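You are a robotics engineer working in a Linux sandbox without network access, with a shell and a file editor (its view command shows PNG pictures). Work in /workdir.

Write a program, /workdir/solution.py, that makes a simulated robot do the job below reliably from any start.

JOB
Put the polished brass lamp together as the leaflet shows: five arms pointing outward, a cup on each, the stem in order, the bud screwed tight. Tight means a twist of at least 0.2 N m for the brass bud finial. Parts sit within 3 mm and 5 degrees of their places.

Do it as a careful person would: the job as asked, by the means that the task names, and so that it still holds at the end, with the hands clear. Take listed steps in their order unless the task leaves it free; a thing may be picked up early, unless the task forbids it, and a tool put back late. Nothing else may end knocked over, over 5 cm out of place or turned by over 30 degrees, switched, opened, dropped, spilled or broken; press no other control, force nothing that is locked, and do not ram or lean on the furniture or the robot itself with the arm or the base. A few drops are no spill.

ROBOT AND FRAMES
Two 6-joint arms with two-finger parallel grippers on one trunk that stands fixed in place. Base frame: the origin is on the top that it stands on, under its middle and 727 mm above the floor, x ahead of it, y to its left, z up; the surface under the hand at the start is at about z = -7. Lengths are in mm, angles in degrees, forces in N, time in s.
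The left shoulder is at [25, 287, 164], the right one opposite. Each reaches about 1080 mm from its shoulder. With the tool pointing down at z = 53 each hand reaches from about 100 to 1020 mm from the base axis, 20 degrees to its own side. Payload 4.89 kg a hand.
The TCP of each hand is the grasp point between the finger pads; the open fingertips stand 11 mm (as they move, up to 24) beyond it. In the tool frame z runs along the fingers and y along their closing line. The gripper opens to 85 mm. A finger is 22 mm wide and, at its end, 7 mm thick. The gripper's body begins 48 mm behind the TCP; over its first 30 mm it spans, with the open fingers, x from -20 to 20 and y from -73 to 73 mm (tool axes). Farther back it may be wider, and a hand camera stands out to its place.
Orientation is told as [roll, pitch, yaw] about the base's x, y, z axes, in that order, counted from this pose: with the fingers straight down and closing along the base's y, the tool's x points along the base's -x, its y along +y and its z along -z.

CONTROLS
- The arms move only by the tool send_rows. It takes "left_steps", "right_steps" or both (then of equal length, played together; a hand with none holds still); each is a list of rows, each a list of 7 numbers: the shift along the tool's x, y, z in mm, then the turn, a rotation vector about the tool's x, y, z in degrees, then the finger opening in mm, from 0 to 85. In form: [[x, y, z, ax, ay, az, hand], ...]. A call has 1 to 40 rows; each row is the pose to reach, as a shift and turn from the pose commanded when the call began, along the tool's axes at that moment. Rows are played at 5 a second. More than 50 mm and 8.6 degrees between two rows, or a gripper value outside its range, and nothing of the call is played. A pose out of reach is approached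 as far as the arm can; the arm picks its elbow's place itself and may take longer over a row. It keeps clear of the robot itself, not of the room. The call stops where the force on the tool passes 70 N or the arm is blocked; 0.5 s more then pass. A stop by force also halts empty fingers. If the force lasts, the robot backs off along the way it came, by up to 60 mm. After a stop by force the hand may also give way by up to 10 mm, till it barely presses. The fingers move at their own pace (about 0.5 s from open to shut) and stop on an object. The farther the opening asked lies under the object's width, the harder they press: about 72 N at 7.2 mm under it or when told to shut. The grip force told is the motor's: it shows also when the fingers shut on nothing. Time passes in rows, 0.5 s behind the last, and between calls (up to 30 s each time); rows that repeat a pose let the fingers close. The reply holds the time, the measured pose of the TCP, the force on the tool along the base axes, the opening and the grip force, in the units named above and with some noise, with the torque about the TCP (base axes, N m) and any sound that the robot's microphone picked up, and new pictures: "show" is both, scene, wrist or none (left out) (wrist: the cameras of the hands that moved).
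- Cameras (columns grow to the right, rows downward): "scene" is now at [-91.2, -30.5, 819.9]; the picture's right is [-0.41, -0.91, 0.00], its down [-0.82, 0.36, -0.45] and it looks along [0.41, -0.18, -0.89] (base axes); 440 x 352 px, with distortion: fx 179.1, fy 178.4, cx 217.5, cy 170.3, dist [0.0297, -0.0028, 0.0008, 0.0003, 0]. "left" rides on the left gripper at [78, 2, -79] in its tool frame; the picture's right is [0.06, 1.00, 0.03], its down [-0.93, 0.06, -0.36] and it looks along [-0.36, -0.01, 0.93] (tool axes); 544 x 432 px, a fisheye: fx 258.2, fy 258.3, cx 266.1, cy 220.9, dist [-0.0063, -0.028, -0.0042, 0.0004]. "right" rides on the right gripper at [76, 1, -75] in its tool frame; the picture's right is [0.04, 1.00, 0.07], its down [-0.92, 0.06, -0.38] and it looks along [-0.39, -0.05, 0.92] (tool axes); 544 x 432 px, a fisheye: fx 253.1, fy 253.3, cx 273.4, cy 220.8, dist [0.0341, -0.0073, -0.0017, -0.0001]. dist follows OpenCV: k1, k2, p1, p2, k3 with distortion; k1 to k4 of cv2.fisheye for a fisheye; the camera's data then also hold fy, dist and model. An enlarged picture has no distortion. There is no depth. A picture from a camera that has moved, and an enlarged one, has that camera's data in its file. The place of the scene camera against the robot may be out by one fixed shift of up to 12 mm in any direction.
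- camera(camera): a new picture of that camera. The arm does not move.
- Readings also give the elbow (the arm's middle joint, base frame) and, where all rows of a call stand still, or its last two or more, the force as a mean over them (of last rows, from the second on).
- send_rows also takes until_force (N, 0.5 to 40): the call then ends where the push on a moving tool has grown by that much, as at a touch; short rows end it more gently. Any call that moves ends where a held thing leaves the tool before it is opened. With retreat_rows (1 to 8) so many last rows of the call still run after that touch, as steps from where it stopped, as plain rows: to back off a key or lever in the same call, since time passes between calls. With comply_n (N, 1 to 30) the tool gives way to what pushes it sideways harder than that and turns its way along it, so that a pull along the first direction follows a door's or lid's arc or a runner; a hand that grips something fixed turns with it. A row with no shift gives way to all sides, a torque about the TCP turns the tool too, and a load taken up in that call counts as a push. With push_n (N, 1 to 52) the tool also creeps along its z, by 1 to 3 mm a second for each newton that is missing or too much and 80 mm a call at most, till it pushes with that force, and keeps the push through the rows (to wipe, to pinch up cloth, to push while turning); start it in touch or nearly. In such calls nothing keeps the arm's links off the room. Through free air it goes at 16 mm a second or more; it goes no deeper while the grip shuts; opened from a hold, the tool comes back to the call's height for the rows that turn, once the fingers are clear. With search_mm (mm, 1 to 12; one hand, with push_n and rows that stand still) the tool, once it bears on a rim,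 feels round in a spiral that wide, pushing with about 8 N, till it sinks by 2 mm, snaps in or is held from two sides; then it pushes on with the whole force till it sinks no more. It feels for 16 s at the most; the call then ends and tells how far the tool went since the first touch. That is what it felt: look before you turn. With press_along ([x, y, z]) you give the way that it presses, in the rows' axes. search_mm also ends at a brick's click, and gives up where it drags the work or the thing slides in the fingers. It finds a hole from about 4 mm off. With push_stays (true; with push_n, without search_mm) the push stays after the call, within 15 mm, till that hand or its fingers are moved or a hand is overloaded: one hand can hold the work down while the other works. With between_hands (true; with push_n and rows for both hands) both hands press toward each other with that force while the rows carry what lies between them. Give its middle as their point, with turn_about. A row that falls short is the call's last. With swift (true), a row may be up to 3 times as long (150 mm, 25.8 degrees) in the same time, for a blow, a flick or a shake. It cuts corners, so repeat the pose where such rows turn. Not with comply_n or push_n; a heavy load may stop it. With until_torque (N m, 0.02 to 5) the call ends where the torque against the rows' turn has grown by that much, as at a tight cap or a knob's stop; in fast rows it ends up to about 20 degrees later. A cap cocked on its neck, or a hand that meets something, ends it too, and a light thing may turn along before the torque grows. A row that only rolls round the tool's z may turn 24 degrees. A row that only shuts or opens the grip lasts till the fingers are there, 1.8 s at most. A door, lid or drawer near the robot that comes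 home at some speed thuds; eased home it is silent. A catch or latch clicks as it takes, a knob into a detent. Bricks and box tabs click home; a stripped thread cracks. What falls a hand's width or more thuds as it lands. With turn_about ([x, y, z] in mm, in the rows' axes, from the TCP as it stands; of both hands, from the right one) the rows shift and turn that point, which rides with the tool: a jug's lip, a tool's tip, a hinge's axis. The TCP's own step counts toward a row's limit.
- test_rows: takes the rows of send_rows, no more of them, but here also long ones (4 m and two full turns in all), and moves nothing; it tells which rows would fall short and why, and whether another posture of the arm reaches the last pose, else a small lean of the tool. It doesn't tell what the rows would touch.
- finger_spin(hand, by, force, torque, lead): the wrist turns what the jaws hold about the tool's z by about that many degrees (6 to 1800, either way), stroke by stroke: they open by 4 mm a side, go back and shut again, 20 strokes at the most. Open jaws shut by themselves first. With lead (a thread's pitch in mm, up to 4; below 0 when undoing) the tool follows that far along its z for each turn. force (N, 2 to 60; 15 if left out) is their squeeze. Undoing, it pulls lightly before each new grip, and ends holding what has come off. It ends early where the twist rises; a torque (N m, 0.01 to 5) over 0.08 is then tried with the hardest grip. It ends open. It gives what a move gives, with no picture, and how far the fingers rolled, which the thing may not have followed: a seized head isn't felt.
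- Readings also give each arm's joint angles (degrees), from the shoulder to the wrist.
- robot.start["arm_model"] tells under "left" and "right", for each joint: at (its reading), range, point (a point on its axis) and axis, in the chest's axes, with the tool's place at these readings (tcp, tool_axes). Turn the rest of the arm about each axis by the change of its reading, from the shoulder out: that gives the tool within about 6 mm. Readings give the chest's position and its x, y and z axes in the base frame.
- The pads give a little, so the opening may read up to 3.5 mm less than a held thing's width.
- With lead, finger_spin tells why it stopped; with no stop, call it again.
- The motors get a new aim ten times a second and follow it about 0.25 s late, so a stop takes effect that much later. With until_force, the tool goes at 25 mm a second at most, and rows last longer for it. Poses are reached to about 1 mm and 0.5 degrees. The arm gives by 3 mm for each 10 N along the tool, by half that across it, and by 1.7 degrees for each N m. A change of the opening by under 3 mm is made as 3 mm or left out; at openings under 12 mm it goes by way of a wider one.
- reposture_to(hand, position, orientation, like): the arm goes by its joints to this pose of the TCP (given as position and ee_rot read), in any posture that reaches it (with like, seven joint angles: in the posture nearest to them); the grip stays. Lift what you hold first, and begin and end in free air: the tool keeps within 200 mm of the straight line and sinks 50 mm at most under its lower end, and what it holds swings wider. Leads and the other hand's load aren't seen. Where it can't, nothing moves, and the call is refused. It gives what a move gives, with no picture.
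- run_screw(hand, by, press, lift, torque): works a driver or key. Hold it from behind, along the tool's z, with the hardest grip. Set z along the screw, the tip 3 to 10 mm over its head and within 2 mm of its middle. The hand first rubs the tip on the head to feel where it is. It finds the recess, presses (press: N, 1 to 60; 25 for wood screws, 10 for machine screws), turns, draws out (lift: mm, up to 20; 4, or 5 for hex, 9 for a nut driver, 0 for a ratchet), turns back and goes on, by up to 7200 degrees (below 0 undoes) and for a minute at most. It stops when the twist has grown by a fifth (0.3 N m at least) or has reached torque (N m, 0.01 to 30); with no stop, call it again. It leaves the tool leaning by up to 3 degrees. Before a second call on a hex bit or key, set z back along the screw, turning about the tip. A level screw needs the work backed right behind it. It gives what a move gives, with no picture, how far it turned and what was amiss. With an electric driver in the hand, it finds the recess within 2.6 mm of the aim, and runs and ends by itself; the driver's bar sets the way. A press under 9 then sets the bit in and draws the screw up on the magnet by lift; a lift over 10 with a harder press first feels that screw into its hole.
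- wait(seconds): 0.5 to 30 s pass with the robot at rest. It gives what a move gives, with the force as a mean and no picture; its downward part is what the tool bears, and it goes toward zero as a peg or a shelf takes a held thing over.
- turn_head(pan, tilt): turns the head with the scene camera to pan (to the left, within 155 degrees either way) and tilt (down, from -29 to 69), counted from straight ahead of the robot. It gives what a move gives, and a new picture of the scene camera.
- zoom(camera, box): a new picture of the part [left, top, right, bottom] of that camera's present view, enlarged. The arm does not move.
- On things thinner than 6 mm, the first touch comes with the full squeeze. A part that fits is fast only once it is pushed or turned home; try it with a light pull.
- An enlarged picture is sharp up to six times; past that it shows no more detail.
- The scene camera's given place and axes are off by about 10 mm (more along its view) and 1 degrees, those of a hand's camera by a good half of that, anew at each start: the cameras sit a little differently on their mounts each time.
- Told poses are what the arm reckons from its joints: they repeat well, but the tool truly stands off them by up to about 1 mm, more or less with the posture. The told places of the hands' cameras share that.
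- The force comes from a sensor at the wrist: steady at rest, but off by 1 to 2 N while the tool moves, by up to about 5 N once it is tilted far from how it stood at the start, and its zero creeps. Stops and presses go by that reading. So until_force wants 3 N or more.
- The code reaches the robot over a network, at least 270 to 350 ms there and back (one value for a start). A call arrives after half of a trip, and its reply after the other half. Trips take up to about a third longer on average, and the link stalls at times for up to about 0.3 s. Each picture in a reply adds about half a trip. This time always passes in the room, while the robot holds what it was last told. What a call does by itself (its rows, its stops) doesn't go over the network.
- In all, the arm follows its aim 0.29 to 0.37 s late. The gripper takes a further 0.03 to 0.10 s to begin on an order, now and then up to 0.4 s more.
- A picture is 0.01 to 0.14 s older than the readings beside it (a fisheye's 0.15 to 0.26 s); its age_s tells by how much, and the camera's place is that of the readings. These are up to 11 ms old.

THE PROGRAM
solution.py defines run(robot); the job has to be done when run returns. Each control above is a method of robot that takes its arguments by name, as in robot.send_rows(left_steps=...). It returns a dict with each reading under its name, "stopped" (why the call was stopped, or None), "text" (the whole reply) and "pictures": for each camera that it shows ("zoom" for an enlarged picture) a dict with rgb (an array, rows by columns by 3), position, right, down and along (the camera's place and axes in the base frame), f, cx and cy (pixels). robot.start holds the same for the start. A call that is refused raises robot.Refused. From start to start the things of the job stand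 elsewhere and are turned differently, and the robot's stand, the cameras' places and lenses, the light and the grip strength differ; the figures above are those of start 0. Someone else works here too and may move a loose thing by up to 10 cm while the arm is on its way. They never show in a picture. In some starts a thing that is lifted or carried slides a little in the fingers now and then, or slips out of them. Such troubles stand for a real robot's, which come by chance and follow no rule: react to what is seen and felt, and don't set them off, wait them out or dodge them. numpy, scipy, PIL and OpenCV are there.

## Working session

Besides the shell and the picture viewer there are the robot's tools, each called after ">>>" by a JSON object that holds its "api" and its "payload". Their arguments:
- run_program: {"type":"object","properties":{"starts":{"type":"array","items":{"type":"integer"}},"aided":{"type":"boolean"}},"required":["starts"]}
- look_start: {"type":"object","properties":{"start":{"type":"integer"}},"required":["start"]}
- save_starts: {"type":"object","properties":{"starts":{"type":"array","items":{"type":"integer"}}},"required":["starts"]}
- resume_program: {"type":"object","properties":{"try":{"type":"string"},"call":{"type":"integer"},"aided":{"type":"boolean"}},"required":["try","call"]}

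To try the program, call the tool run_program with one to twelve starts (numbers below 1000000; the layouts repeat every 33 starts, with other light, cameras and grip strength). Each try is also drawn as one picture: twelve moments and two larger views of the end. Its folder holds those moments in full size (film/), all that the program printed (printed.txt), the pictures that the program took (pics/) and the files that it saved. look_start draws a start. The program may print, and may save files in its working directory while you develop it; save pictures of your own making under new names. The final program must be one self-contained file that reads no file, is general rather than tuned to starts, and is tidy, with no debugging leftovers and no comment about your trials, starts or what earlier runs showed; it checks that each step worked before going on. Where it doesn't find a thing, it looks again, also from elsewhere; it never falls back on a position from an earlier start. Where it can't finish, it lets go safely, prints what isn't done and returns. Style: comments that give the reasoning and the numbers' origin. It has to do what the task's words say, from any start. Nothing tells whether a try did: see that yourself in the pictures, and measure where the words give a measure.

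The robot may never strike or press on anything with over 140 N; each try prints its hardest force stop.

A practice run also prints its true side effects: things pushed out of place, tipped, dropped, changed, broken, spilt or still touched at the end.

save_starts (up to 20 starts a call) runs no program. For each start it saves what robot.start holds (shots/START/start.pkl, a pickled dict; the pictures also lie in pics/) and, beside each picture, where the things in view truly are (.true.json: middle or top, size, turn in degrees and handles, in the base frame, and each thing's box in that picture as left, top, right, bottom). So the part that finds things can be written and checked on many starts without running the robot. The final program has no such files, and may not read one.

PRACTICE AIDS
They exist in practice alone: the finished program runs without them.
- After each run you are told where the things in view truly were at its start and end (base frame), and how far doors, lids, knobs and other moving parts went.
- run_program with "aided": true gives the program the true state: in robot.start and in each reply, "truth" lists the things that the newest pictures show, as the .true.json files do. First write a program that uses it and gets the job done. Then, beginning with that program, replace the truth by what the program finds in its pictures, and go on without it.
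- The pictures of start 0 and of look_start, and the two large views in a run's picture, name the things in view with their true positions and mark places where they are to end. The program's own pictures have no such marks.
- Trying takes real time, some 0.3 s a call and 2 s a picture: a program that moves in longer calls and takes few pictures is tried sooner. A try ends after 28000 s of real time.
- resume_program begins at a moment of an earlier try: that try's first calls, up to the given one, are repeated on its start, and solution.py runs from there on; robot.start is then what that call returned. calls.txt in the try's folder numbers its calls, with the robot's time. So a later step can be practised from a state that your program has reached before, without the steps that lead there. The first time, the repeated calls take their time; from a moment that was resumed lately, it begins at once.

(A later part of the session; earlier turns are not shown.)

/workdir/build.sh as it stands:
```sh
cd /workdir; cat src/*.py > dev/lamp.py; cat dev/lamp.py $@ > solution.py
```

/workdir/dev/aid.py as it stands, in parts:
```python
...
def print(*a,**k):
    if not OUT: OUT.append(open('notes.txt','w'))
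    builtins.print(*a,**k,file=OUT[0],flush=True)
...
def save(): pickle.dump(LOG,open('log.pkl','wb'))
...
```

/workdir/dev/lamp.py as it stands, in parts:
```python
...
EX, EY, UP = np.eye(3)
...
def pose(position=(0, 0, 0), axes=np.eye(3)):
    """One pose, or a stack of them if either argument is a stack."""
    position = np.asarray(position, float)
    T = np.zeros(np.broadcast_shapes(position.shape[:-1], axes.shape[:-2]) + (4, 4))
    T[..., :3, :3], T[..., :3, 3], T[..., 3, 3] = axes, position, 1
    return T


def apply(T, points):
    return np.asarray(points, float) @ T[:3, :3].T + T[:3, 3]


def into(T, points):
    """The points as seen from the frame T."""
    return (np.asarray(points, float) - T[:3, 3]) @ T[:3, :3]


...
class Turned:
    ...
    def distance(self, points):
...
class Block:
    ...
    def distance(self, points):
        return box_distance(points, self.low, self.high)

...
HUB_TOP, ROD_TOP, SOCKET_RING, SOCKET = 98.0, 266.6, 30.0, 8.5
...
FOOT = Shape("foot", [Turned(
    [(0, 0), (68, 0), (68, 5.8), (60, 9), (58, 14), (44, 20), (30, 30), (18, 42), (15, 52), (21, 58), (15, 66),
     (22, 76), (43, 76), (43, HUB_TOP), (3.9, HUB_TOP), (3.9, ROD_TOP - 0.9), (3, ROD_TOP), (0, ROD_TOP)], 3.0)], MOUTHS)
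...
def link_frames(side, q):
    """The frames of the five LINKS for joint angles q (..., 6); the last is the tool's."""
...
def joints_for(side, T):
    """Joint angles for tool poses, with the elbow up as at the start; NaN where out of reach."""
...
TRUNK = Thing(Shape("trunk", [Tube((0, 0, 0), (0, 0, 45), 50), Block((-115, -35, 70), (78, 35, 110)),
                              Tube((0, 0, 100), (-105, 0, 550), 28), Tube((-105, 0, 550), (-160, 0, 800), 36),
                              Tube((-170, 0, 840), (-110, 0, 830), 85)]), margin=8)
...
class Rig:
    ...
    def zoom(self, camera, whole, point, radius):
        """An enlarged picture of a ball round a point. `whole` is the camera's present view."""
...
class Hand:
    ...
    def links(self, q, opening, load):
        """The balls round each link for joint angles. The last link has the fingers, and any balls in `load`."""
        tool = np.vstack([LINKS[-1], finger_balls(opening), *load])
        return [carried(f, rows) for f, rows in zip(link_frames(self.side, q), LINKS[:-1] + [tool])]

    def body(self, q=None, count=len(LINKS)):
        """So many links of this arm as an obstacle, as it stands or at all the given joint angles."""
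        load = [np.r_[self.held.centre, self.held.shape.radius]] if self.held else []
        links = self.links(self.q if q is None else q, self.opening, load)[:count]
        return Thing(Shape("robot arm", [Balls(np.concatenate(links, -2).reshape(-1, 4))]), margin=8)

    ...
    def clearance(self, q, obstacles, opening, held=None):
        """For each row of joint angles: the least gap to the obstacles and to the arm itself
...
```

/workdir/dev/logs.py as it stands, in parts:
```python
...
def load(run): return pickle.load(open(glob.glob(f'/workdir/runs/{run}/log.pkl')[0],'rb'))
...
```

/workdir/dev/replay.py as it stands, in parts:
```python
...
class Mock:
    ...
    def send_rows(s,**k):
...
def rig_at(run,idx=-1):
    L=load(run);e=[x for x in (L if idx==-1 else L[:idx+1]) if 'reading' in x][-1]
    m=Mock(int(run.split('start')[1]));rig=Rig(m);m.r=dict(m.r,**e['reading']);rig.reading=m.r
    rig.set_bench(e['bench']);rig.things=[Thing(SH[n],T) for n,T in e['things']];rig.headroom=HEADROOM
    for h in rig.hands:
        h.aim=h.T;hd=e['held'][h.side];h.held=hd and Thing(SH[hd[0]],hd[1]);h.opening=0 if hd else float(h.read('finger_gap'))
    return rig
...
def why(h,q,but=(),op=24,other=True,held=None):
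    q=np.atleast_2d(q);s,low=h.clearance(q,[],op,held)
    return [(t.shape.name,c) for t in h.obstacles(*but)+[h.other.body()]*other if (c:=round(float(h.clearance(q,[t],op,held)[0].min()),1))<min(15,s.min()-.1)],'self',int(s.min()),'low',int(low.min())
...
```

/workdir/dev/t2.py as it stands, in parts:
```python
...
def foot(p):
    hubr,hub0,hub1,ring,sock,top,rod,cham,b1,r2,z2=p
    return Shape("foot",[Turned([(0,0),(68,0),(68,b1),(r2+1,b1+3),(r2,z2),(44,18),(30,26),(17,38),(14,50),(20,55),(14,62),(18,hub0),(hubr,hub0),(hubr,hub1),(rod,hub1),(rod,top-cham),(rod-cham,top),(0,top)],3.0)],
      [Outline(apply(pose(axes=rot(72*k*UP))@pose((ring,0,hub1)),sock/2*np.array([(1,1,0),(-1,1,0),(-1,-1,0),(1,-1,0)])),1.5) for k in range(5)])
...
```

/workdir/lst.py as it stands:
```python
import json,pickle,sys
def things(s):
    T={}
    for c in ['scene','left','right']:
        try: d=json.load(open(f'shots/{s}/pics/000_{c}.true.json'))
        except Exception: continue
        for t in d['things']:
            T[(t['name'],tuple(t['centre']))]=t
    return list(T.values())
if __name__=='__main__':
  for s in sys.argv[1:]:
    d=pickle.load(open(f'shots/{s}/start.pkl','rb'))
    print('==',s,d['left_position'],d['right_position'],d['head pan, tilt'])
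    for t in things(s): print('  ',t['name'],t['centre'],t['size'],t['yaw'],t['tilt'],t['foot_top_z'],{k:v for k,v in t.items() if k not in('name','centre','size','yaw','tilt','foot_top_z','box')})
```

```bash
cd /workdir && cat src/70_lamp.py; cat dev/replay.py; cat dev/mm.sh dev/show.sh dev/ed.py; ls dev
```

```text
# ----------------------------------------------------------------------------
# The lamp.
# ----------------------------------------------------------------------------

SAG = 1.5        # degrees that a branch droops, by the play of its peg
THREAD = 6.8     # mm that the bud stands over its seat before it is turned
LEAD = 1.25      # mm a turn: an M8 thread
TIGHT = 0.35     # N m: well over the 0.2 asked for, yet too little to turn the lamp on the mat
# mm over its seat at which a part is let go. The bell and the column slide the rest, since the
# fingers would meet the branches with the one, and the palm would meet the rod with the other.
SLIDE = {BELL: 22, COLUMN: 7}
ELBOW_ROOM = 370   # mm from a shoulder's axis to the rod: the shoulder sweeps 230, the cups stand out 125


class Lamp:
    """The foot and the parts that are on it, by the number of their step."""

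    STEPS = 5 * [BRANCH] + [*STEM, BUD] + 5 * [CUP]   # in the leaflet's order
    FIRST_CUP = STEPS.index(CUP)

    def __init__(self, rig, foot):
        self.rig, self.foot, self.parts = rig, foot, {}
        # Sockets that face the rack are filled last, as their branches would hang over those still in it.
        self.turns = sorted(range(0, 360, 72), key=lambda turn: foot.T[:3, :3] @ rot(turn * UP)[:, 0] @ rig.bench[:3, 1])

    def loose(self, *shapes):
        return [t for t in self.rig.things if t.shape in shapes and t not in self.parts.values()]

    def seat(self, step):
        """The pose of a step's part when it is home, and how far above that its guide begins."""
        shape = self.STEPS[step]
        if shape is BRANCH:
            return self.foot.T @ pose(axes=rot(self.turns[step] * UP)) @ pose((SOCKET_RING, 0, HUB_TOP)), PEG
        if shape is CUP:
            below = step - self.FIRST_CUP
            return (self.parts[below].T if below in self.parts else self.seat(below)[0]) @ pose(PIN), PIN_LENGTH
        height = HUB_TOP + sum(below.height for below in self.STEPS[5:step])
        return self.foot.T @ pose(height * UP), ROD_TOP - height

    def move_to(self, T):
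        """Notes that the foot, with all that is on it, stands at a pose."""
        change = T @ inv(self.foot.T)
        for thing in [self.foot, *self.parts.values()]:
            thing.T = change @ thing.T

    def find_again(self):
        """Finds the whole lamp anew, in case it was moved or turned."""
        rig, foot, own = self.rig, self.foot, [self.foot, *self.parts.values()]
        marks = [(SOCKETS, np.eye(4))] + [(t.shape, inv(foot.T) @ t.T) for t in own if t.shape in (BRANCH, CUP)]

        def support(T):
            return sum(edge_equations(view, shape, T @ at, 1.5)[3].sum() for shape, at in marks)

        for _ in range(4):
            hub = apply(foot.T, 80 * UP)
            eyes = around(hub, [330, 400], [40, 50])
            if hand := rig.face(hub, eyes, rig.random.uniform(0, 150, len(eyes)), own):
                T, seen = fit_foot(hand.look(hub, 190, own), [foot.T], 115, (10, 10, 0.3, 0, 0, 0))
                if seen > 0.45:
                    view = hand.look(apply(T, 80 * UP), 120 if self.parts else 80, own)
                    turns = sorted(range(-180, 180, 2), key=abs)
                    supports = np.array([support(T @ pose(axes=rot(turn * UP))) for turn in turns])
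                    T = T @ pose(axes=rot(turns[np.argmax(supports > 0.97 * supports.max())] * UP))
                    T, _ = fit(FOOT, T, [view], FINE, (2, 2, 0.1, 0, 0, 1))
                    note("refound", view, best=("foot", T), moved=(T - foot.T)[:3, 3], share=seen)
                    return self.move_to(T)
        raise Trouble("the lamp cannot be found again")

    def hemmed_in(self, things):
        """The loose parts that no hand could pick up if these things stood in place of the bare foot."""
        rig, near = self.rig, [t for t in self.loose(*STEM, BUD, CUP) if norm((t.T - things[0].T)[:2, 3]) < 260]
        with rig.without(self.foot, things):
            return [part for part in near
                    if not any(way_to_take(hand, part, pitch, 1) for pitch in TO_STAND for hand in rig.workers)]

    def clear_round(self):
        """Moves away the loose parts that could not be picked up once the lamp stands over them."""
        whole = [self.foot] + [Thing(shape, self.seat(step)[0], 4) for step, shape in enumerate(self.STEPS)]
        for part in self.hemmed_in(whole):
            any(shift(self.rig, part, berth) or lay_elsewhere(self.rig, part, berth) for berth in (3, 1))

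    def give_room(self):
        """Moves the bare foot along the mat if it stands so near a shoulder that the arm cannot work round it."""
        rig, foot, here = self.rig, self.foot, self.foot.T[:3, 3]

        def elbow_room(places):
            return np.min([norm((places - hand.shoulder.T[:3, 3])[..., :2]) for hand in rig.hands], 0)

        if elbow_room(here) > ELBOW_ROOM - 60:   # it then bars only a narrow part of that arm's swing
            return
        spots = apply(rig.bench, grid(np.arange(-80, 81, 10), np.arange(-570, -179, 10)).reshape(-1, 3))
        others = np.vstack([apply(t.T, t.shape.skin) for t in rig.things if t is not foot]) * (1, 1, 0) + here * UP
        spots = [spot for spot in spots[elbow_room(spots) > ELBOW_ROOM] if segment_distance(others, here, spot).min() > 80]
        spots = sorted(spots, key=lambda spot: norm(spot - here) + 3 * max(150 - norm(others - spot).min(), 0))[:40]
        spots.sort(key=lambda spot: len(self.hemmed_in([Thing(FOOT, pose(spot), 8)])))
        if not any(self.carry_foot(hand, spot) for spot in spots for hand in rig.workers):
            print("The foot stands close to a shoulder and cannot be moved.")

    def carry_foot(self, hand, spot):
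        """Carries the foot by its rod, just clear of the mat, where a slip does no harm. Tells whether it could."""
        foot, poses = self.foot, grasps(FOOT, self.foot.T, 0)
        take = hand.way_to(poses, 40, [None] * len(poses), 40, 3)
        if not take:
            return False
        lifted, there = pose(12 * UP) @ take.T, pose(spot - foot.T[:3, 3])
        path = [take.T, *hand.straight(there @ lifted, 10, lifted), pose(take.out) @ there @ take.T]
        q = joints_for(hand.side, np.array(path))
        if np.isnan(q).any() or hand.clearance(q, hand.obstacles(foot), 85)[0].min() < BERTH:
            return False
        hand.opening = take.opening
        hand.go([q[-1], q[0], take.q[-1]])
        self.measure(hand, 0)
        hand.way_out = hand.aim
        close_on(hand, foot, take.T, inv(take.T) @ foot.T)
        try:
            hand.move(lifted, 3)
            note("lifted", None, F=hand.read("ft_force"), z=(hand.T - take.T)[2, 3])
            hand.move(there @ lifted, 6)
            hand.move(there @ take.T, 2)
        finally:
            foot.T, hand.held = pose((hand.T - take.T)[:3, 3] * (1, 1, 0)) @ foot.T, None
            self.rig.things.append(foot)
            hand.way_out = pose(take.out) @ hand.aim
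            hand.grip(85)
        hand.withdraw()
        self.find_again()
        return True

    def measure(self, hand, step):
        """Measures the place for a step's part from where the hand is."""
        foot = self.foot
        if self.STEPS[step] is CUP:
            branch = self.parts[step - self.FIRST_CUP]
            view = hand.look(apply(branch.T, PIN - 15 * EX), 40, [branch])
            T, support = fit(BRANCH, branch.T, [view], FINE, (1.5, 1.5, 0.2, 1, 1, 2))
            note("pin", view, best=("arm", T), moved=apply(T, PIN) - apply(branch.T, PIN), share=share(support), n=len(support))
            if share(support) > 0.45:
                branch.T = T
                return
        else:
            view = hand.look(apply(foot.T, 80 * UP), 80, [foot])
            T, support = fit(FOOT, foot.T, [view], FINE, (2, 2, 0.1, 0, 0, 2 * (step < 5)))
            note("lamp", view, best=("foot", T), moved=(T - foot.T)[:3, 3], share=share(support), n=len(support))
            if share(support) > 0.55:
                return self.move_to(T)
        if len(support) > 30:   # else it is merely hidden from here
            self.find_again()
            raise Trouble("the lamp did not stand as was thought")

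    def screw(self, hand):
        """Turns the held bud down until the wrist feels it tight."""
        bud, top = hand.T @ hand.held.T, hand.T[2, 3]
        for _ in range(6):   # a call ends after about a minute, or three turns
            reply = self.rig.call("finger_spin", hand=hand.side, by=1800, force=15, torque=TIGHT, lead=LEAD)
            hand.aim, sunk = hand.T, top - hand.T[2, 3]
            note("spin", None, sunk=sunk, text=[l for l in reply["text"].split("\n") if "rolled" in l or "strokes" in l])
            if reply["stopped"] or sunk > THREAD + 3:
                break
        hand.held = Thing(BUD, inv(hand.T) @ pose(-THREAD * UP) @ bud)

    def is_seated(self, hand, part):
        """Whether a part is seen in its place, from where the hand is or else from elsewhere."""
        for _ in range(3):
            view = hand.look(part.centre, part.shape.radius + 15, [part])
            T, support = fit(part.shape, part.T, [view], FINE, (1, 1, 1, 2, 2, 2))
            note("placed", view, best=(part.shape.name, T), moved=(T - part.T)[:3, 3], share=share(support), n=len(support))
            if share(support) > 0.5 and norm((T - part.T)[:3, 3]) < 3 and angle(T[:3, 2], part.axis) < 5:
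                return True
            eyes = around(part.centre, [260], [30, 45])
            hand = self.rig.face(part.centre, eyes, self.rig.random.uniform(0, 150, len(eyes)), [part]) or hand
        return False

    def put_on(self, step):
        rig, shape, (seat, entry) = self.rig, self.STEPS[step], self.seat(step)
        short = THREAD if shape is BUD else SLIDE.get(shape, 0)
        goal, rise = seat @ pose(short * UP), entry - short + 28
        hand = next((hand for hand in rig.hands if hand.held), None) or fetch(self, shape, goal, rise)
        put = bring(hand, goal, rise)
        self.measure(hand, step)
        seat = self.seat(step)[0]
        lower_onto(hand, seat @ pose(short * UP), entry - short, shape not in SLIDE)
        if shape is BUD:
            self.screw(hand)
        part = self.parts[step] = let_go(hand, put)
        part.T = seat @ pose(axes=rot(SAG * (shape is BRANCH) * EY))
        hand.withdraw()
        if not self.is_seated(hand, part):
            print("NOT SEATED", step)

    def persist(self, job, shape=None):
        """Does a job, and after trouble tries it other ways. A part of this shape may stay in hand between tries."""
        rig = self.rig
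        for attempt in range(8):
            rig.whim = 60 * attempt
            try:
                for hand in rig.hands:
                    hand.withdraw()
                    if hand.held and (hand.held.shape is not shape or attempt % 3 == 0 and shape is not BRANCH):
                        put_aside(hand)
                if rig.lost_at is not None or shape and not self.loose(shape) and not any(h.held for h in rig.hands):
                    survey(rig, rig.lost_at)
                    rig.lost_at = None
                return job()
            except Trouble as trouble:
                print(f"Trouble: {trouble}.")
        raise Trouble("it failed too often")

    def build(self):
        self.persist(self.give_room)
        self.persist(self.clear_round)
        for step, shape in enumerate(self.STEPS):
            self.persist(lambda: self.put_on(step), shape)
        whole = Shape("lamp", [Tube(self.foot.T[:3, 3], apply(self.foot.T, 200 * UP), 125)])
        for hand in self.rig.hands:
            with contextlib.suppress(Trouble):
                hand.park(whole, 100)
from logs import *
from scipy.spatial.transform import Rotation
class Mock:
    class Refused(Exception): pass
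    def __init__(s,n,reading=None):
        s.start=pickle.load(open(f'/workdir/shots/{n%33}/start.pkl','rb'));s.r=dict(s.start);s.later=reading
    def T(s,h): return pose(s.r[h+'_position'],Rotation.from_euler('xyz',s.r[h+'_ee_rot'],degrees=True).as_matrix()@DOWN)
    def send_rows(s,**k):
        s.r=dict(s.r,stopped=None)
        for h in HANDS:
            rows=k.get(h+'_steps')
            if not rows: continue
            T0=s.T(h);P=T0;assert len(rows)<=40
            for r in rows:
                T=T0@pose(r[:3],rot(r[3:6]));D=inv(P)@T;P=T
                assert norm(D[:3,3])<=50 and norm(rotvec(D[:3,:3]))<=8.6,(D,)
            q=joints_for(h,T)
            if not np.isnan(q[0]): s.r[h+'_joint angles']=np.insert(q,2,0)
            s.r[h+'_position']=T[:3,3];s.r[h+'_ee_rot']=Rotation.from_matrix(T[:3,:3]@DOWN).as_euler('xyz',degrees=True);s.r[h+'_finger_gap']=rows[-1][6] or s.width
            s.r['time']=round(s.r['time']+.2*len(rows)+.85,1)
        return s.r
    width=30
def rig_at(run,idx=-1):
    L=load(run);e=[x for x in (L if idx==-1 else L[:idx+1]) if 'reading' in x][-1]
    m=Mock(int(run.split('start')[1]));rig=Rig(m);m.r=dict(m.r,**e['reading']);rig.reading=m.r
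    rig.set_bench(e['bench']);rig.things=[Thing(SH[n],T) for n,T in e['things']];rig.headroom=HEADROOM
    for h in rig.hands:
        h.aim=h.T;hd=e['held'][h.side];h.held=hd and Thing(SH[hd[0]],hd[1]);h.opening=0 if hd else float(h.read('finger_gap'))
    return rig
from lst import things as true_things
def rig_true(n):
    m=Mock(n);rig=Rig(m);truth=true_things(n)
    if isinstance(truth,dict): truth=truth['things']
    C=np.array([a['centre'] for a in truth if 'arm' in a['name']]);d=C[-1]-C[0]
    z0=[t for t in truth if 'foot' in t['name']][0]['foot_top_z'][0]
    rig.set_bench(pose([*C.mean(0)[:2],z0],rot(heading(d)*UP)));rig.headroom=HEADROOM
    for t in truth:
        s=KIND.get(t['name'])
        if s is None: continue
        R=rot((t['yaw']-18*(s is FOOT))*UP)
        if s is BRANCH: R=rig.bench[:3,:3]@rot(90*UP)@rot(t['tilt']*EY)
        elif t['tilt']>3: R=R@rot(t['tilt']*EX)
        T=pose(t['centre'],R)@pose(-s.centre)
        if s not in(BRANCH,FOOT): T=settled(rig.bench,s,T,T[:3,3]+1e5*UP)
        rig.things.append(Thing(s,T))
    rig.foot=[t for t in rig.things if t.shape is FOOT][0]
    return rig
def why(h,q,but=(),op=24,other=True,held=None):
    q=np.atleast_2d(q);s,low=h.clearance(q,[],op,held)
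    return [(t.shape.name,c) for t in h.obstacles(*but)+[h.other.body()]*other if (c:=round(float(h.clearance(q,[t],op,held)[0].min()),1))<min(15,s.min()-.1)],'self',int(s.min()),'low',int(low.min())
def dump(rig,n): pickle.dump([dict(tag='x',bench=rig.bench,things=[(t.shape.name,t.T) for t in rig.things],reading={a:b for a,b in rig.reading.items() if a not in('pictures',)},held={h.side:h.held and (h.held.shape.name,h.held.T) for h in rig.hands})],open(os.makedirs(f'/workdir/runs/mock_start{n}',exist_ok=True) or f'/workdir/runs/mock_start{n}/log.pkl','wb'))
import os
export OMP_NUM_THREADS=1 OPENBLAS_NUM_THREADS=1; cd /workdir; v=$1; shift
echo $@ | tr ' ' '\n' | xargs -P2 -I{} timeout 250 python3 dev/m3.py $v {} 2>&1 | cut -c1-700
# usage: show.sh RUN [pattern]
for d in /workdir/runs/$1_start*; do echo "== ${d##*/}"; grep -E "${2:-NOT SEAT|STOP s|Error|Trouble|DONE|sound|heard|^real}" $d/notes.txt | cut -c1-${3:-160} | uniq -c | sed 's/^ *1 //' | head -${4:-14}; done
def sub(f,a,b):
    f='/workdir/src/'+{'0':'00_head','1':'10_shapes','2':'20_vision','3':'30_body','4':'40_rig','5':'50_find','6':'60_work','7':'70_lamp'}[str(f)]+'.py'
    s=open(f).read(); assert s.count(a)==1,(f,a,s.count(a)); open(f,'w').write(s.replace(a,b))
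def between(f,a,b,new):
    """replace from the start of a up to (not including) b"""
    f='/workdir/src/'+{'0':'00_head','1':'10_shapes','2':'20_vision','3':'30_body','4':'40_rig','5':'50_find','6':'60_work','7':'70_lamp'}[str(f)]+'.py'
    s=open(f).read(); assert s.count(a)==1,(f,a,s.count(a)); i=s.index(a); j=s.index(b,i+1) if b else len(s); open(f,'w').write(s[:i]+new+s[j:])
aid.py
base0.py
e1.py
e2.py
e3.py
e4.py
e5.py
e6.py
e7.py
e8.py
e9.py
ed.py
lamp.py
logs.py
m1.py
m2.py
m3.py
mm.sh
mock.py
ortho.py
replay.py
show.sh
side.py
side2.py
stats.py
t1.py
t10.py
t11.py
t12.py
t13.py
t14.py
t15.py
t16.py
t17.py
t18.py
t19.py
t2.py
t20.py
t3.py
t4.py
t5.py
t6.py
t7.py
t8.py
t9.py
util.py
wire.py
```

```bash
cd /workdir && cat dev/logs.py dev/m3.py dev/t14.py dev/util.py dev/stats.py; ls runs/017_start53; tail -n 75 runs/017_start53/notes.txt | cut -c1-220
```

```text
from util import *
import lamp
SH={s.name:s for s in (FOOT,BRANCH,CUP,BELL,BALL,COLUMN,BOWL,COLLAR,BUD)}
KIND={'branch lamp foot':FOOT,'brass lamp arm':BRANCH,'small oil cup':CUP,'brass bell piece':BELL,'brass ball piece':BALL,'brass column':COLUMN,'large oil bowl':BOWL,'brass collar':COLLAR,'brass bud finial':BUD}
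NOTES=[]
lamp.note=lambda tag,view=None,**k:NOTES.append(dict(tag=tag,**k))
def load(run): return pickle.load(open(glob.glob(f'/workdir/runs/{run}/log.pkl')[0],'rb'))
class FakeRig:
    def __init__(s,e):
        s.reading=e['reading'];s.bench=e['bench'];s.room=furniture(s.bench);s.things=[Thing(SH[n],T) for n,T in e['things'] if n in SH];s.hands=[]
        for side in HANDS:
            h=Hand.__new__(Hand);h.rig,h.side=s,side;hd=e['held'][side];h.held=hd and Thing(SH[hd[0]],hd[1]);h.opening=float(h.read('finger_gap'));s.hands.append(h)
        s.hands[0].other,s.hands[1].other=s.hands[::-1]
def scene(e,but=lambda t:False):
    rig=FakeRig(e);pic={**e['pic'],'rgb':cv2.imdecode(e['pic']['rgb'],1)}
    h=min(rig.hands,key=lambda h:norm(h.T[:3,3]-pic['position']))
    B=[t for t in rig.things+rig.room[1:3] if not but(t)]+[h.fingers(),h.body(count=4),h.other.body(),TRUNK,*PEDESTALS.values()]
    return rig,h,View(pic,e['mount'],B)
def truths(e):
    t=e['truth'] or []
    return [x for x in (t['things'] if isinstance(t,dict) else t) if x['name'] in KIND]
# kinematic mock of the whole build with perfect perception
from replay import *
import lamp as M
_route=Hand.route;_c=M.close_on
class Stop(Exception): pass
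def run1(n,verbose=False):
    rig=rig_true(n);m=rig.robot;ev=[]
    for s in KIT-collections.Counter(t.shape for t in rig.things):
        spot=free_spots(rig,s,88*(s is BUD))[3];rig.things.append(Thing(s,pose(spot[:3,3],rot(n*77.*UP)@spot[:3,:3])))
    def route(h,goal):
        try: return _route(h,goal)
        except NoWay:
            ev.append(str((h.side,h.q.astype(int).tolist(),why(h,h.q),goal.astype(int).tolist(),why(h,goal),'other',h.other.q.astype(int).tolist())));dump(rig,n)
            if sum(e[0]=='(' for e in ev)>1: raise Stop
            raise
    Hand.route=route
    def nt(tag,view=None,**k):
        if tag=='pick': ev.append(k['side'][0]+k['part'][:5]+'%d'%(180-angle(k['T'][:3,2],UP)+.5)+('!%d'%k['cost'] if k['cost']>600 else ''))
        if tag=='lifted': ev.append('FOOT')
    def pr(s):
        ev.append('<'+s[9:]+'>');dump(rig,n)
        if sum(e[0]=='<' for e in ev)>1: raise Stop
    M.note=nt;M.look_again=lambda h,p:None;M.measure_held=lambda h:0;M.print=pr
    def co(hand,part,tool,load): m.width=GRIPS[part.shape].width;_c(hand,part,tool,load)
    M.close_on=co;M.lower_onto=lambda h,seat,e,r:h.move(tool_for(h,seat))
    Lamp.measure=lambda *a:None;Lamp.screw=lambda *a:None;Lamp.is_seated=lambda *a:True;Lamp.find_again=lambda s:ev.append(str(into(rig.bench,s.foot.T[:3,3])[:2].round()))
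    if n%33 in(6,11): rig.workers=rig.hands[:1]
    t0=time.time();L=Lamp(rig,rig.foot)
    try: L.build();r='ok'
    except (Trouble,Stop) as e: r='FAIL'
    picks=len([e for e in ev if e[0] in 'lr'])
    print(n,r,picks,'%.0fs'%(time.time()-t0),' '.join(ev if verbose or r!='ok' or picks>21 else [e for e in ev if e[0] not in 'lr' or '!' in e]),flush=True)
for n in sys.argv[2:]: run1(int(n),sys.argv[1]=='v')
from logs import *
L=load(sys.argv[1]);ims=[]
for i in map(int,sys.argv[2:]):
    e=L[i];sh={'spot':FOOT,'foot':FOOT,'branch':BRANCH}.get(e['tag']);items=[]
    if sh: items=[(sh,e['T'])]
    if 'best' in e: items=[(SH[e['best'][0]],e['best'][1])]
    rig,h,v=scene(e,lambda t:any(t.shape is s and norm(t.T[:3,3]-T[:3,3])<25 for s,T in items))
    ims.append(draw(v,items,text=f"{i} {e['tag']} {items[0][0].name if items else ''} {e.get('share',0):.2f}"))
tile(ims,min(len(ims),3 if len(ims)<10 else 4))
import sys,pickle,glob,time; sys.path.insert(0,'/workdir/dev');sys.path.insert(0,'/workdir')
from lamp import *
np.set_printoptions(precision=2,suppress=True,linewidth=170)
def draw(v,items,sc=1,text=''):
    im=cv2.resize(v.rgb,None,fx=sc,fy=sc,interpolation=cv2.INTER_CUBIC).copy()
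    for shape,T in items:
        _,uv,n=v.edges_of(shape,T);s=edge_equations(v,shape,T,0.6)[3]
        for p,w in zip(uv,s): cv2.circle(im,tuple(int(x) for x in np.round(((p+.5)*sc-.5)*16)),12,(int(255*(1-w)),int(255*w),255 if w<.3 else 0),-1,cv2.LINE_AA,4)
    for i,t in enumerate(text.split('\n')): cv2.putText(im,t,(3,14+14*i),0,.45,(255,255,255),1,cv2.LINE_AA)
    return im
def tile(ims,cols,out='/workdir/pics/m0.png'):
    h=max(i.shape[0] for i in ims);w=max(i.shape[1] for i in ims);W=np.zeros((h*((len(ims)+cols-1)//cols),w*cols,3),'u1')
    for k,i in enumerate(ims): W[k//cols*h:k//cols*h+i.shape[0],k%cols*w:k%cols*w+i.shape[1]]=i
    cv2.imwrite(out,W[...,::-1])
from logs import *
import collections
S=collections.defaultdict(list)
for pat in sys.argv[2:]:
  for d in glob.glob(f'/workdir/runs/{pat}_start*'):
    try: L=pickle.load(open(d+'/log.pkl','rb'))
    except Exception: continue
    for i,e in enumerate(L):
        if e['tag'] in sys.argv[1].split(','): S[e['tag'],e['best'][0]].append((e['share'],norm(e.get('moved',np.zeros(3))),e.get('n',e.get('in_view',0)),f"{d.split('/')[-1].replace('_start','/')}:{i}"))
for k in sorted(S):
    v=sorted(S[k]);m=sorted(v,key=lambda x:-x[1])
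    print(*k,len(v),'med %.2f'%v[len(v)//2][0],'low',' '.join('%.2f(%.3g,%s)'%(x[0],x[2],x[3]) for x in v[:2]),'| moved med %.1f'%m[len(m)//2][1],' '.join('%.1f(%s)'%(x[1],x[3]) for x in m[:2]))
calls.txt
film
film.png
log.pkl
notes.txt
pics
printed.txt
solution.py
117 438s pick side=right part=ball T=[497.4 -113.3 23.0 t142.0 h-29.9] out=[0.00 0.00 90.00] cost=57.7
118 441s again best=ball [491.6 -109.3 -4.5 t0.0 h0.0] moved=[0.09 0.66 0.01] share=0.85 in_view=1
119 449s gripped gap=37.6 F=[0.80 1.10 3.50] off=[-0.16 -0.45 -0.40]
120 456s held best=ball [309.3 -53.0 309.9 t0.5 h2.7] moved=[-0.32 -0.83 -0.60] turn=[0.04 -0.46 -0.03] share=0.807 plain=0.807 gap=[37.60]
121 456s lamp best=foot [309.3 -53.4 4.9 t0.0 h32.8] moved=[-0.32 0.33 0.03] share=0.792 n=230
122 469s peck height=0.037 entry=143 offset=[0.00 0.00 0.00] F=[-2.30 -1.50 13.60] at=[0.36 0.75]
123 480s placed best=ball [309.6 -52.8 128.3 t0.8 h32.8] moved=[0.26 0.60 -0.60] share=0.761 n=73
124 480s pick side=left part=column T=[92.2 -252.8 25.0 t145.8 h-2.0] out=[-67.49 2.41 99.19] cost=213
125 494s again best=column [96.2 -251.8 10.5 t90.0 h-92.0] moved=[1.57 1.19 -0.28] share=0.87 in_view=1
126 505s gripped gap=29.2 F=[-0.10 -2.00 -1.50] off=[0.14 0.52 -0.11]
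127 518s held best=column [535.2 -91.6 84.1 t0.8 h-60.1] moved=[0.74 0.42 0.37] turn=[0.55 -0.17 -0.79] share=0.861 plain=0.861 gap=[29.20]
128 531s pick side=right part=column T=[535.0 -92.0 58.6 t180.0 h-165.0] out=[0.00 0.00 90.00] cost=191
129 546s again best=column [534.7 -93.5 -4.5 t0.0 h-180.0] moved=[-0.24 -1.57 -0.01] share=0.869 in_view=1
130 555s gripped gap=30 F=[-0.10 0.00 2.40] off=[0.42 0.03 -0.38]
131 563s held best=column [308.7 -53.4 313.3 t0.4 h-147.1] moved=[-0.39 -0.27 0.09] turn=[0.09 0.24 -0.00] share=0.801 plain=0.801 gap=[30.00]
132 563s lamp best=foot [309.4 -54.0 4.9 t0.0 h32.8] moved=[0.05 -0.63 0.01] share=0.754 n=417
133 570s peck height=95.4 entry=108 offset=[0.00 0.00 0.00] F=[-0.60 -0.10 3.00] at=[0.06 0.50]
134 574s peck height=95.6 entry=108 offset=[0.00 0.00 0.00] F=[0.00 0.20 2.80] at=[-0.04 0.70]
135 579s peck height=95.3 entry=108 offset=[0.00 0.00 0.00] F=[0.20 0.30 3.00] at=[-0.14 0.80]
136 583s peck height=95.3 entry=108 offset=[0.00 0.00 0.00] F=[0.00 -0.20 2.40] at=[0.36 0.90]
137 592s peck height=-0.485 entry=108 offset=[0.00 0.00 0.00] F=[-0.70 -0.60 0.70] at=[0.26 0.20]
138 602s placed best=column [309.6 -54.3 156.8 t0.1 h32.8] moved=[0.21 -0.22 -0.14] share=0.788 n=137
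139 602s pick side=right part=bowl T=[372.0 -404.1 46.0 t179.5 h82.4] out=[0.00 0.00 90.00] cost=106
140 608s again best=bowl [371.7 -403.4 4.8 t0.5 h-92.4] moved=[-0.21 0.98 0.06] share=0.737 in_view=1
141 616s gripped gap=19.9 F=[-0.30 0.10 1.90] off=[-0.58 -0.39 -0.76]
142 624s held best=bowl [307.4 -54.8 314.0 t0.9 h-27.3] moved=[0.53 -0.54 -0.20] turn=[0.22 0.78 -0.00] share=0.749 plain=0.749 gap=[19.90]
143 624s lamp best=foot [309.2 -53.9 4.9 t0.0 h32.8] moved=[-0.16 0.13 0.01] share=0.752 n=305
144 634s peck height=0.226 entry=62.6 offset=[0.00 0.00 0.00] F=[-1.50 -0.30 9.70] at=[0.39 0.20]
145 641s placed best=bowl [309.4 -54.2 208.9 t0.4 h32.8] moved=[0.16 -0.27 -0.04] share=0.728 n=220
146 641s pick side=right part=collar T=[378.4 -268.0 33.0 t167.6 h-143.4] out=[0.00 0.00 90.00] cost=52.7
147 645s again best=collar [376.8 -268.3 4.6 t0.5 h-0.0] moved=[0.19 1.06 -2.05] share=0.858 in_view=1
Trouble: the collar lies otherwise than was thought.
148 645s pick side=right part=collar T=[376.7 -268.4 31.0 t179.5 h-59.3] out=[0.00 0.00 90.00] cost=83.8
149 649s again best=collar [377.1 -268.3 4.6 t0.5 h-0.0] moved=[0.28 -0.05 0.00] share=0.859 in_view=1
150 657s gripped gap=31.6 F=[-0.10 -0.50 1.50] off=[-0.05 -0.23 -0.16]
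151 666s held best=collar [309.7 -54.3 302.1 t0.1 h-77.2] moved=[0.44 -0.45 0.47] turn=[0.22 0.17 0.00] share=0.758 plain=0.758 gap=[31.60]
152 666s lamp best=foot [309.2 -54.1 4.9 t0.0 h32.8] moved=[-0.02 -0.20 -0.00] share=0.755 n=248
153 674s peck height=-0.27 entry=28.6 offset=[0.00 0.00 0.00] F=[-0.30 -0.80 7.50] at=[0.48 0.08]
154 680s placed best=collar [309.3 -54.4 242.6 t0.1 h32.8] moved=[0.09 -0.28 -0.31] share=0.881 n=82
155 680s pick side=left part=bud T=[251.9 -267.0 55.1 t180.0 h105.0] out=[0.00 0.00 90.00] cost=206
156 689s again best=bud [251.9 -266.7 4.5 t0.0 h180.0] moved=[0.03 0.33 -0.00] share=0.881 in_view=1
Trouble: the left arm fell short.
157 700s pick side=left part=bud T=[251.9 -266.7 55.1 t180.0 h116.7] out=[0.00 0.00 90.00] cost=174
158 702s again best=bud [251.7 -266.4 4.5 t0.0 h-180.0] moved=[-0.20 0.28 -0.00] share=0.874 in_view=1
Trouble: the left arm fell short.
159 714s pick side=left part=bud T=[251.7 -266.4 55.1 t180.0 h150.3] out=[0.00 0.00 90.00] cost=171
160 717s again best=bud [251.6 -266.2 4.5 t0.0 h-180.0] moved=[-0.07 0.21 0.00] share=0.889 in_view=1
Trouble: the left arm fell short.
161 729s pick side=left part=bud T=[251.6 -266.2 55.1 t180.0 h113.4] out=[0.00 0.00 90.00] cost=217
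162 731s again best=bud [251.7 -266.5 4.5 t0.0 h-180.0] moved=[0.11 -0.25 0.00] share=0.879 in_view=1
Trouble: the left arm fell short.
163 744s pick side=left part=bud T=[251.7 -266.5 55.1 t180.0 h-140.0] out=[0.00 0.00 90.00] cost=190
164 748s again best=bud [251.3 -266.4 4.5 t0.0 h-180.0] moved=[-0.42 0.04 -0.00] share=0.871 in_view=1
Trouble: the left arm fell short.
165 760s pick side=left part=bud T=[251.3 -266.4 55.1 t180.0 h-150.3] out=[0.00 0.00 90.00] cost=232
166 762s again best=bud [251.4 -266.2 4.5 t0.0 h-180.0] moved=[0.14 0.24 0.00] share=0.855 in_view=1
Trouble: the fingers met something over the bud.
167 774s pick side=left part=bud T=[251.4 -266.2 55.1 t180.0 h-14.6] out=[0.00 0.00 90.00] cost=221
168 781s again best=bud [251.4 -266.4 4.5 t0.0 h-180.0] moved=[-0.07 -0.16 0.00] share=0.879 in_view=1
Trouble: the fingers met something over the bud.
169 792s pick side=left part=bud T=[251.4 -266.4 55.1 t180.0 h72.4] out=[0.00 0.00 90.00] cost=198
170 796s again best=bud [251.8 -266.4 4.5 t0.0 h-180.0] moved=[0.37 -0.04 0.00] share=0.913 in_view=1
Trouble: the left arm fell short.
Traceback (most recent call last):
  File "solution.py", line 1903, in run
    Lamp(rig,foot).build();print('DONE')
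    ~~~~~~~~~~~~~~~~~~~~^^
  File "solution.py", line 1844, in build
    self.persist(lambda: self.put_on(step), shape)
    ~~~~~~~~~~~~^^^^^^^^^^^^^^^^^^^^^^^^^^^^^^^^^^
  File "solution.py", line 1838, in persist
    raise Trouble("it failed too often")
<run_path>.Trouble: it failed too often

real 905.6996154785156 cpu 79.429372772
```

```bash
cd /workdir && grep -n "" runs/017_start53/calls.txt | awk -F: '$1>0' | grep -E " (68[0-9]|69[0-9]|70[0-9])\.[0-9]" | cut -c1-250 | head -30; cat runs/017_start53/printed.txt | tail -20 | cut -c1-400; cat > dev/t21.py <<'E'
from replay import *
rig=rig_at('017_start53',156);h=rig.hands[0]
print(h.q,h.other.q,h.T[:3,3],h.other.T[:3,3])
L=load('017_start53')
T=L[155]['T'];q=joints_for('left',T);print(q,why(h,q))
for dz in range(0,100,15):
    q=joints_for('left',pose(dz*UP)@T);print(dz,q,why(h,q), h.clearance(q[None],[TRUNK],42)[0],h.clearance(q[None],[h.other.body()],42)[0])
E
python3 dev/t21.py
```

```text
296:296 680.0 s zoom
297:297 684.5 s send_rows
298:298 689.3 s send_rows
299:299 689.6 s zoom
300:300 691.1 s send_rows
301:301 695.9 s send_rows
302:302 700.4 s send_rows
303:303 702.2 s send_rows
304:304 702.5 s zoom
305:305 704.0 s send_rows
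306:306 705.4 s send_rows
307:307 709.9 s send_rows
[ 63.6  33.2  76.6 109.7  89.9 -11.3] [ 41.9 -21.   86.  120.1  77.1  28.3] [ 251.8 -267.8  145.2] [272.5  23.3 673.5]
[ 63.57  38.34  82.38 120.73  90.   -11.43] ([('foot', 7.7), ('bud', -2.6), ('bowl', 12.5), ('collar', 7.0)], 'self', 60, 'low', 26)
0 [ 63.57  38.34  82.38 120.73  90.   -11.43] ([('foot', 7.7), ('bud', -2.6), ('bowl', 12.5), ('collar', 7.0)], 'self', 60, 'low', 26) [60.] [60.]
15 [ 63.57  37.33  81.65 118.98  90.   -11.43] ([('bud', -0.4)], 'self', 60, 'low', 41) [60.] [60.]
30 [ 63.57  36.36  80.84 117.2   90.   -11.43] ([('bud', 6.1)], 'self', 60, 'low', 56) [60.] [60.]
45 [ 63.57  35.46  79.95 115.4   90.   -11.43] ([('bud', 14.0)], 'self', 60, 'low', 71) [60.] [60.]
60 [ 63.57  34.6   78.97 113.58  90.   -11.43] ([], 'self', 60, 'low', 86) [60.] [60.]
75 [ 63.57  33.81  77.92 111.73  90.   -11.43] ([], 'self', 60, 'low', 101) [60.] [60.]
90 [ 63.57  33.07  76.78 109.85  90.   -11.43] ([], 'self', 60, 'low', 116) [60.] [60.]
```

View /workdir/runs/017_start53/film.png

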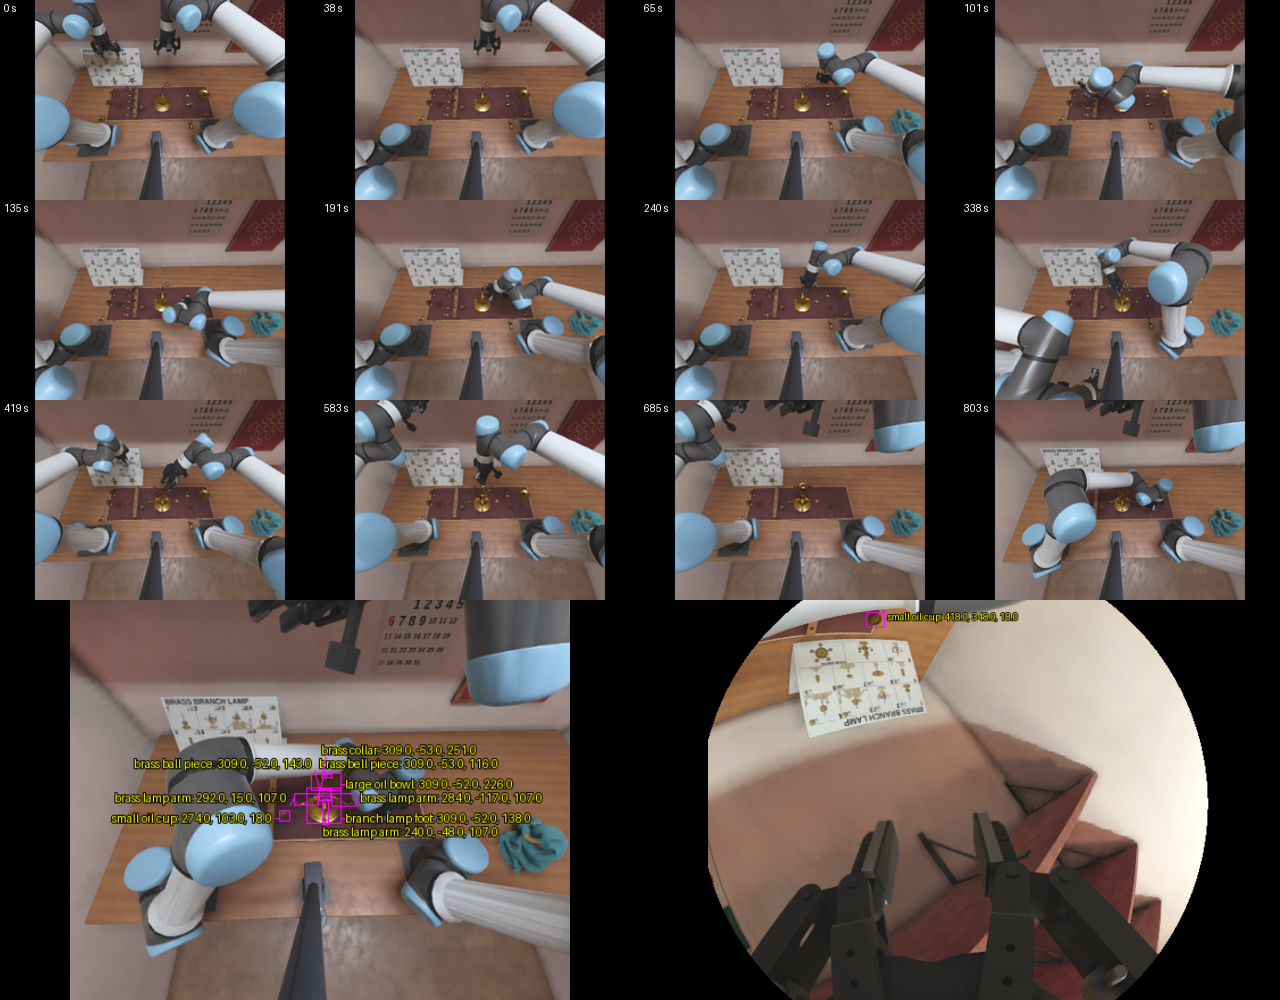

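```bash
cd /workdir && cat > dev/t21.py <<'E'
from replay import *
rig=rig_at('017_start53',156);h=rig.hands[0]
L=load('017_start53')
T=L[155]['T'];foot=[t for t in rig.things if t.shape is FOOT][0]
for dz in range(0,60,10):
    q=joints_for('left',pose(dz*UP)@T)
    fr=link_frames('left',q)
    print(dz,[round(float((foot.distance(l[:,:3])-l[:,3]).min()),1) for l in h.links(q,42,[])], into(fr[2],apply(foot.T,ROD_TOP*UP)))
E
python3 dev/t21.py; sed -n 296,330p runs/017_start53/calls.txt | cut -c1-100; ls runs/017_start53/film runs/017_start53/pics | tail -30
```

```text
0 [401.2, 239.6, 7.7, 70.1, 80.6] [ 55.3  -12.11 349.08]
10 [401.2, 244.3, 15.9, 71.2, 85.5] [ 63.12 -12.11 352.91]
20 [401.2, 249.0, 24.3, 73.3, 91.1] [ 71.1  -12.11 356.37]
30 [401.2, 253.4, 30.9, 76.4, 93.3] [ 79.24 -12.11 359.48]
40 [401.2, 257.7, 37.9, 80.3, 93.3] [ 87.53 -12.11 362.22]
50 [401.2, 261.8, 45.4, 84.9, 93.3] [ 95.96 -12.11 364.57]
296 680.0 s zoom
297 684.5 s send_rows
298 689.3 s send_rows
299 689.6 s zoom
300 691.1 s send_rows
301 695.9 s send_rows
302 700.4 s send_rows
303 702.2 s send_rows
304 702.5 s zoom
305 704.0 s send_rows
306 705.4 s send_rows
307 709.9 s send_rows
308 714.5 s send_rows
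309 716.8 s send_rows
310 717.0 s zoom
311 718.6 s send_rows
312 719.9 s send_rows
313 724.7 s send_rows
314 729.0 s send_rows
315 731.4 s send_rows
316 731.7 s zoom
317 733.2 s send_rows
318 734.6 s send_rows
319 739.3 s send_rows
320 743.8 s send_rows
321 747.9 s send_rows
322 748.1 s zoom
323 749.7 s send_rows
324 751.0 s send_rows
325 755.6 s send_rows
326 759.9 s send_rows
327 761.6 s send_rows
328 761.9 s zoom
329 763.4 s send_rows
330 764.8 s send_rows
317_zoom.json
317_zoom.png
324_zoom.json
324_zoom.png
326_zoom.json
326_zoom.png
329_zoom.json
329_zoom.png
336_zoom.json
336_zoom.png
337_zoom.json
337_zoom.png
344_zoom.json
344_zoom.png
348_zoom.json
348_zoom.png
353_zoom.json
353_zoom.png
359_zoom.json
359_zoom.png
366_zoom.json
366_zoom.png
372_zoom.json
372_zoom.png
378_zoom.json
378_zoom.png
385_zoom.json
385_zoom.png
390_zoom.json
390_zoom.png
```

```bash
cd /workdir && cat > dev/e10.py <<'E'
def run(robot):
    r=robot.start
    builtins.print(r['text'])
    from PIL import Image
    p=robot.zoom(camera='scene',box=[170,110,320,230])['pictures']['zoom'];Image.fromarray(p['rgb']).save('z.png')
    builtins.print(robot.test_rows(left_steps=[[0,0,20,0,0,0,42]])['text'])
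    r=robot.send_rows(left_steps=[[0,0,0,0,0,0,42]]*3);builtins.print(r['text'])
E
sh build.sh dev/aid.py dev/e10.py
```

```text
(no output)
```

>>> {"api": "resume_program", "payload": {"try": "017_start53", "call": 301, "aided": true}}

```text
start 53: the program ran to its end; ended at 698 s after 3 calls; force stops 0; side effects: lamp foot is still touched; picture: runs/018_start53/film.png
truly, at the start (base frame, mm): branch lamp foot middle [310.0, -53.0, 138.0], turned 50.0 degrees; brass lamp arm middle [218.0, 195.0, 42.0], turned 89.0 degrees; brass lamp arm middle [274.0, 193.0, 42.0], turned 89.0 degrees; brass lamp arm middle [330.0, 192.0, 42.0], turned 89.0 degrees; brass lamp arm middle [386.0, 190.0, 42.0], turned 89.0 degrees; brass lamp arm middle [442.0, 189.0, 42.0], turned 89.0 degrees; small oil cup middle [207.0, 404.0, 12.0], turned -69.0 degrees; small oil cup middle [274.0, 103.0, 18.0], turned -118.0 degrees; small oil cup middle [311.0, 281.0, 18.0], turned 129.0 degrees; small oil cup middle [418.0, 348.0, 18.0], turned 100.0 degrees; small oil cup middle [330.0, 362.0, 18.0], turned 169.0 degrees; brass bell piece middle [204.0, -383.0, 18.0], turned -9.0 degrees; brass ball piece middle [492.0, -109.0, 10.0], turned 146.0 degrees; brass column middle [122.0, -253.0, 11.0], turned -92.0 degrees; large oil bowl middle [372.0, -403.0, 22.0], turned 40.0 degrees; brass collar middle [377.0, -268.0, 13.0], turned 134.0 degrees
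truly, at the end (base frame, mm): branch lamp foot middle [310.0, -53.0, 138.0], turned 50.0 degrees; brass lamp arm middle [368.0, -16.0, 107.0], turned 32.0 degrees; brass lamp arm middle [363.0, -97.0, 107.0], turned -40.0 degrees; brass lamp arm middle [284.0, -118.0, 107.0], turned -112.0 degrees; brass lamp arm middle [240.0, -49.0, 107.0], turned 176.0 degrees; brass lamp arm middle [292.0, 14.0, 107.0], turned 104.0 degrees; small oil cup middle [207.0, 404.0, 12.0], turned -69.0 degrees; small oil cup middle [274.0, 103.0, 18.0], turned -118.0 degrees; small oil cup middle [311.0, 281.0, 18.0], turned 129.0 degrees; small oil cup middle [418.0, 348.0, 18.0], turned 100.0 degrees; small oil cup middle [330.0, 362.0, 18.0], turned 169.0 degrees; brass bell piece middle [310.0, -53.0, 116.0], turned -134.0 degrees; brass ball piece middle [309.0, -53.0, 143.0], turned 149.0 degrees; brass column middle [310.0, -53.0, 183.0], turned 118.0 degrees; large oil bowl middle [310.0, -53.0, 226.0], turned 105.0 degrees; brass collar middle [310.0, -54.0, 251.0], turned 56.0 degrees
time: 695.9
left_position: [252.8, -269.2, 59.9]
left_ee_rot: [0.0, -0.5, -74.9]
left_ft_force: [-0.3, -0.4, 0.0]
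left_wrist_torque: [0.05, -0.05, 0.01]
left_finger_gap: 42.4
left_finger_force: 0.4
left_joint angles: [63.5, 38.1, 0.0, 82.1, 120.7, 89.9, -11.4]
left_elbow: [170.9, 182.0, 498.0]
right_position: [272.6, 23.1, 673.8]
right_ee_rot: [42.0, -41.5, 3.9]
right_ft_force: [-0.1, 0.7, 3.5]
right_wrist_torque: [-0.41, 0.25, -0.08]
right_finger_gap: 41.2
right_finger_force: 0.1
right_joint angles: [41.9, -21.0, 0.0, 86.0, 120.2, 77.1, 28.3]
right_elbow: [-58.1, -516.0, 561.0]
left joints allow a turn about the tool's z of: [160.0, -180.0]
the left forearm leant on something, up to 36 N
chest position: [0.2, -0.1, 164.0]
chest axes: [[1.0, 0.0, 0.0003], [0.0, 1.0, 0.0], [-0.0003, 0.0, 1.0]]
head pan, tilt: [-2.2, 62.3]
hardest press of base, trunk or arm so far: 36 N
every row is in reach
time: 698.2
left_position: [252.7, -269.2, 59.9]
left_ee_rot: [0.0, -0.5, -74.9]
left_ft_force: [0.0, -0.4, -0.2]
left_mean force: [-0.14, -0.52, -0.08]
left_wrist_torque: [0.05, -0.02, 0.01]
left_finger_gap: 42.4
left_finger_force: 0.2
left_joint angles: [63.5, 38.1, 0.0, 82.1, 120.7, 89.8, -11.4]
left_elbow: [170.9, 182.0, 498.0]
right_position: [272.5, 23.1, 673.8]
right_ee_rot: [42.0, -41.5, 3.9]
right_ft_force: [-0.3, 0.8, 3.6]
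right_mean force: [-0.27, 0.77, 3.59]
right_wrist_torque: [-0.43, 0.24, -0.09]
right_finger_gap: 41.2
right_finger_force: 0.0
right_joint angles: [41.9, -21.0, 0.0, 86.0, 120.2, 77.1, 28.3]
right_elbow: [-58.1, -516.0, 561.0]
left joints allow a turn about the tool's z of: [160.0, -180.0]
the left forearm leant on something, up to 37 N
chest position: [0.2, -0.1, 164.0]
chest axes: [[1.0, 0.0, 0.0003], [0.0, 1.0, 0.0], [-0.0003, 0.0, 1.0]]
head pan, tilt: [-2.2, 62.3]
hardest press of base, trunk or arm so far: 37 N
```

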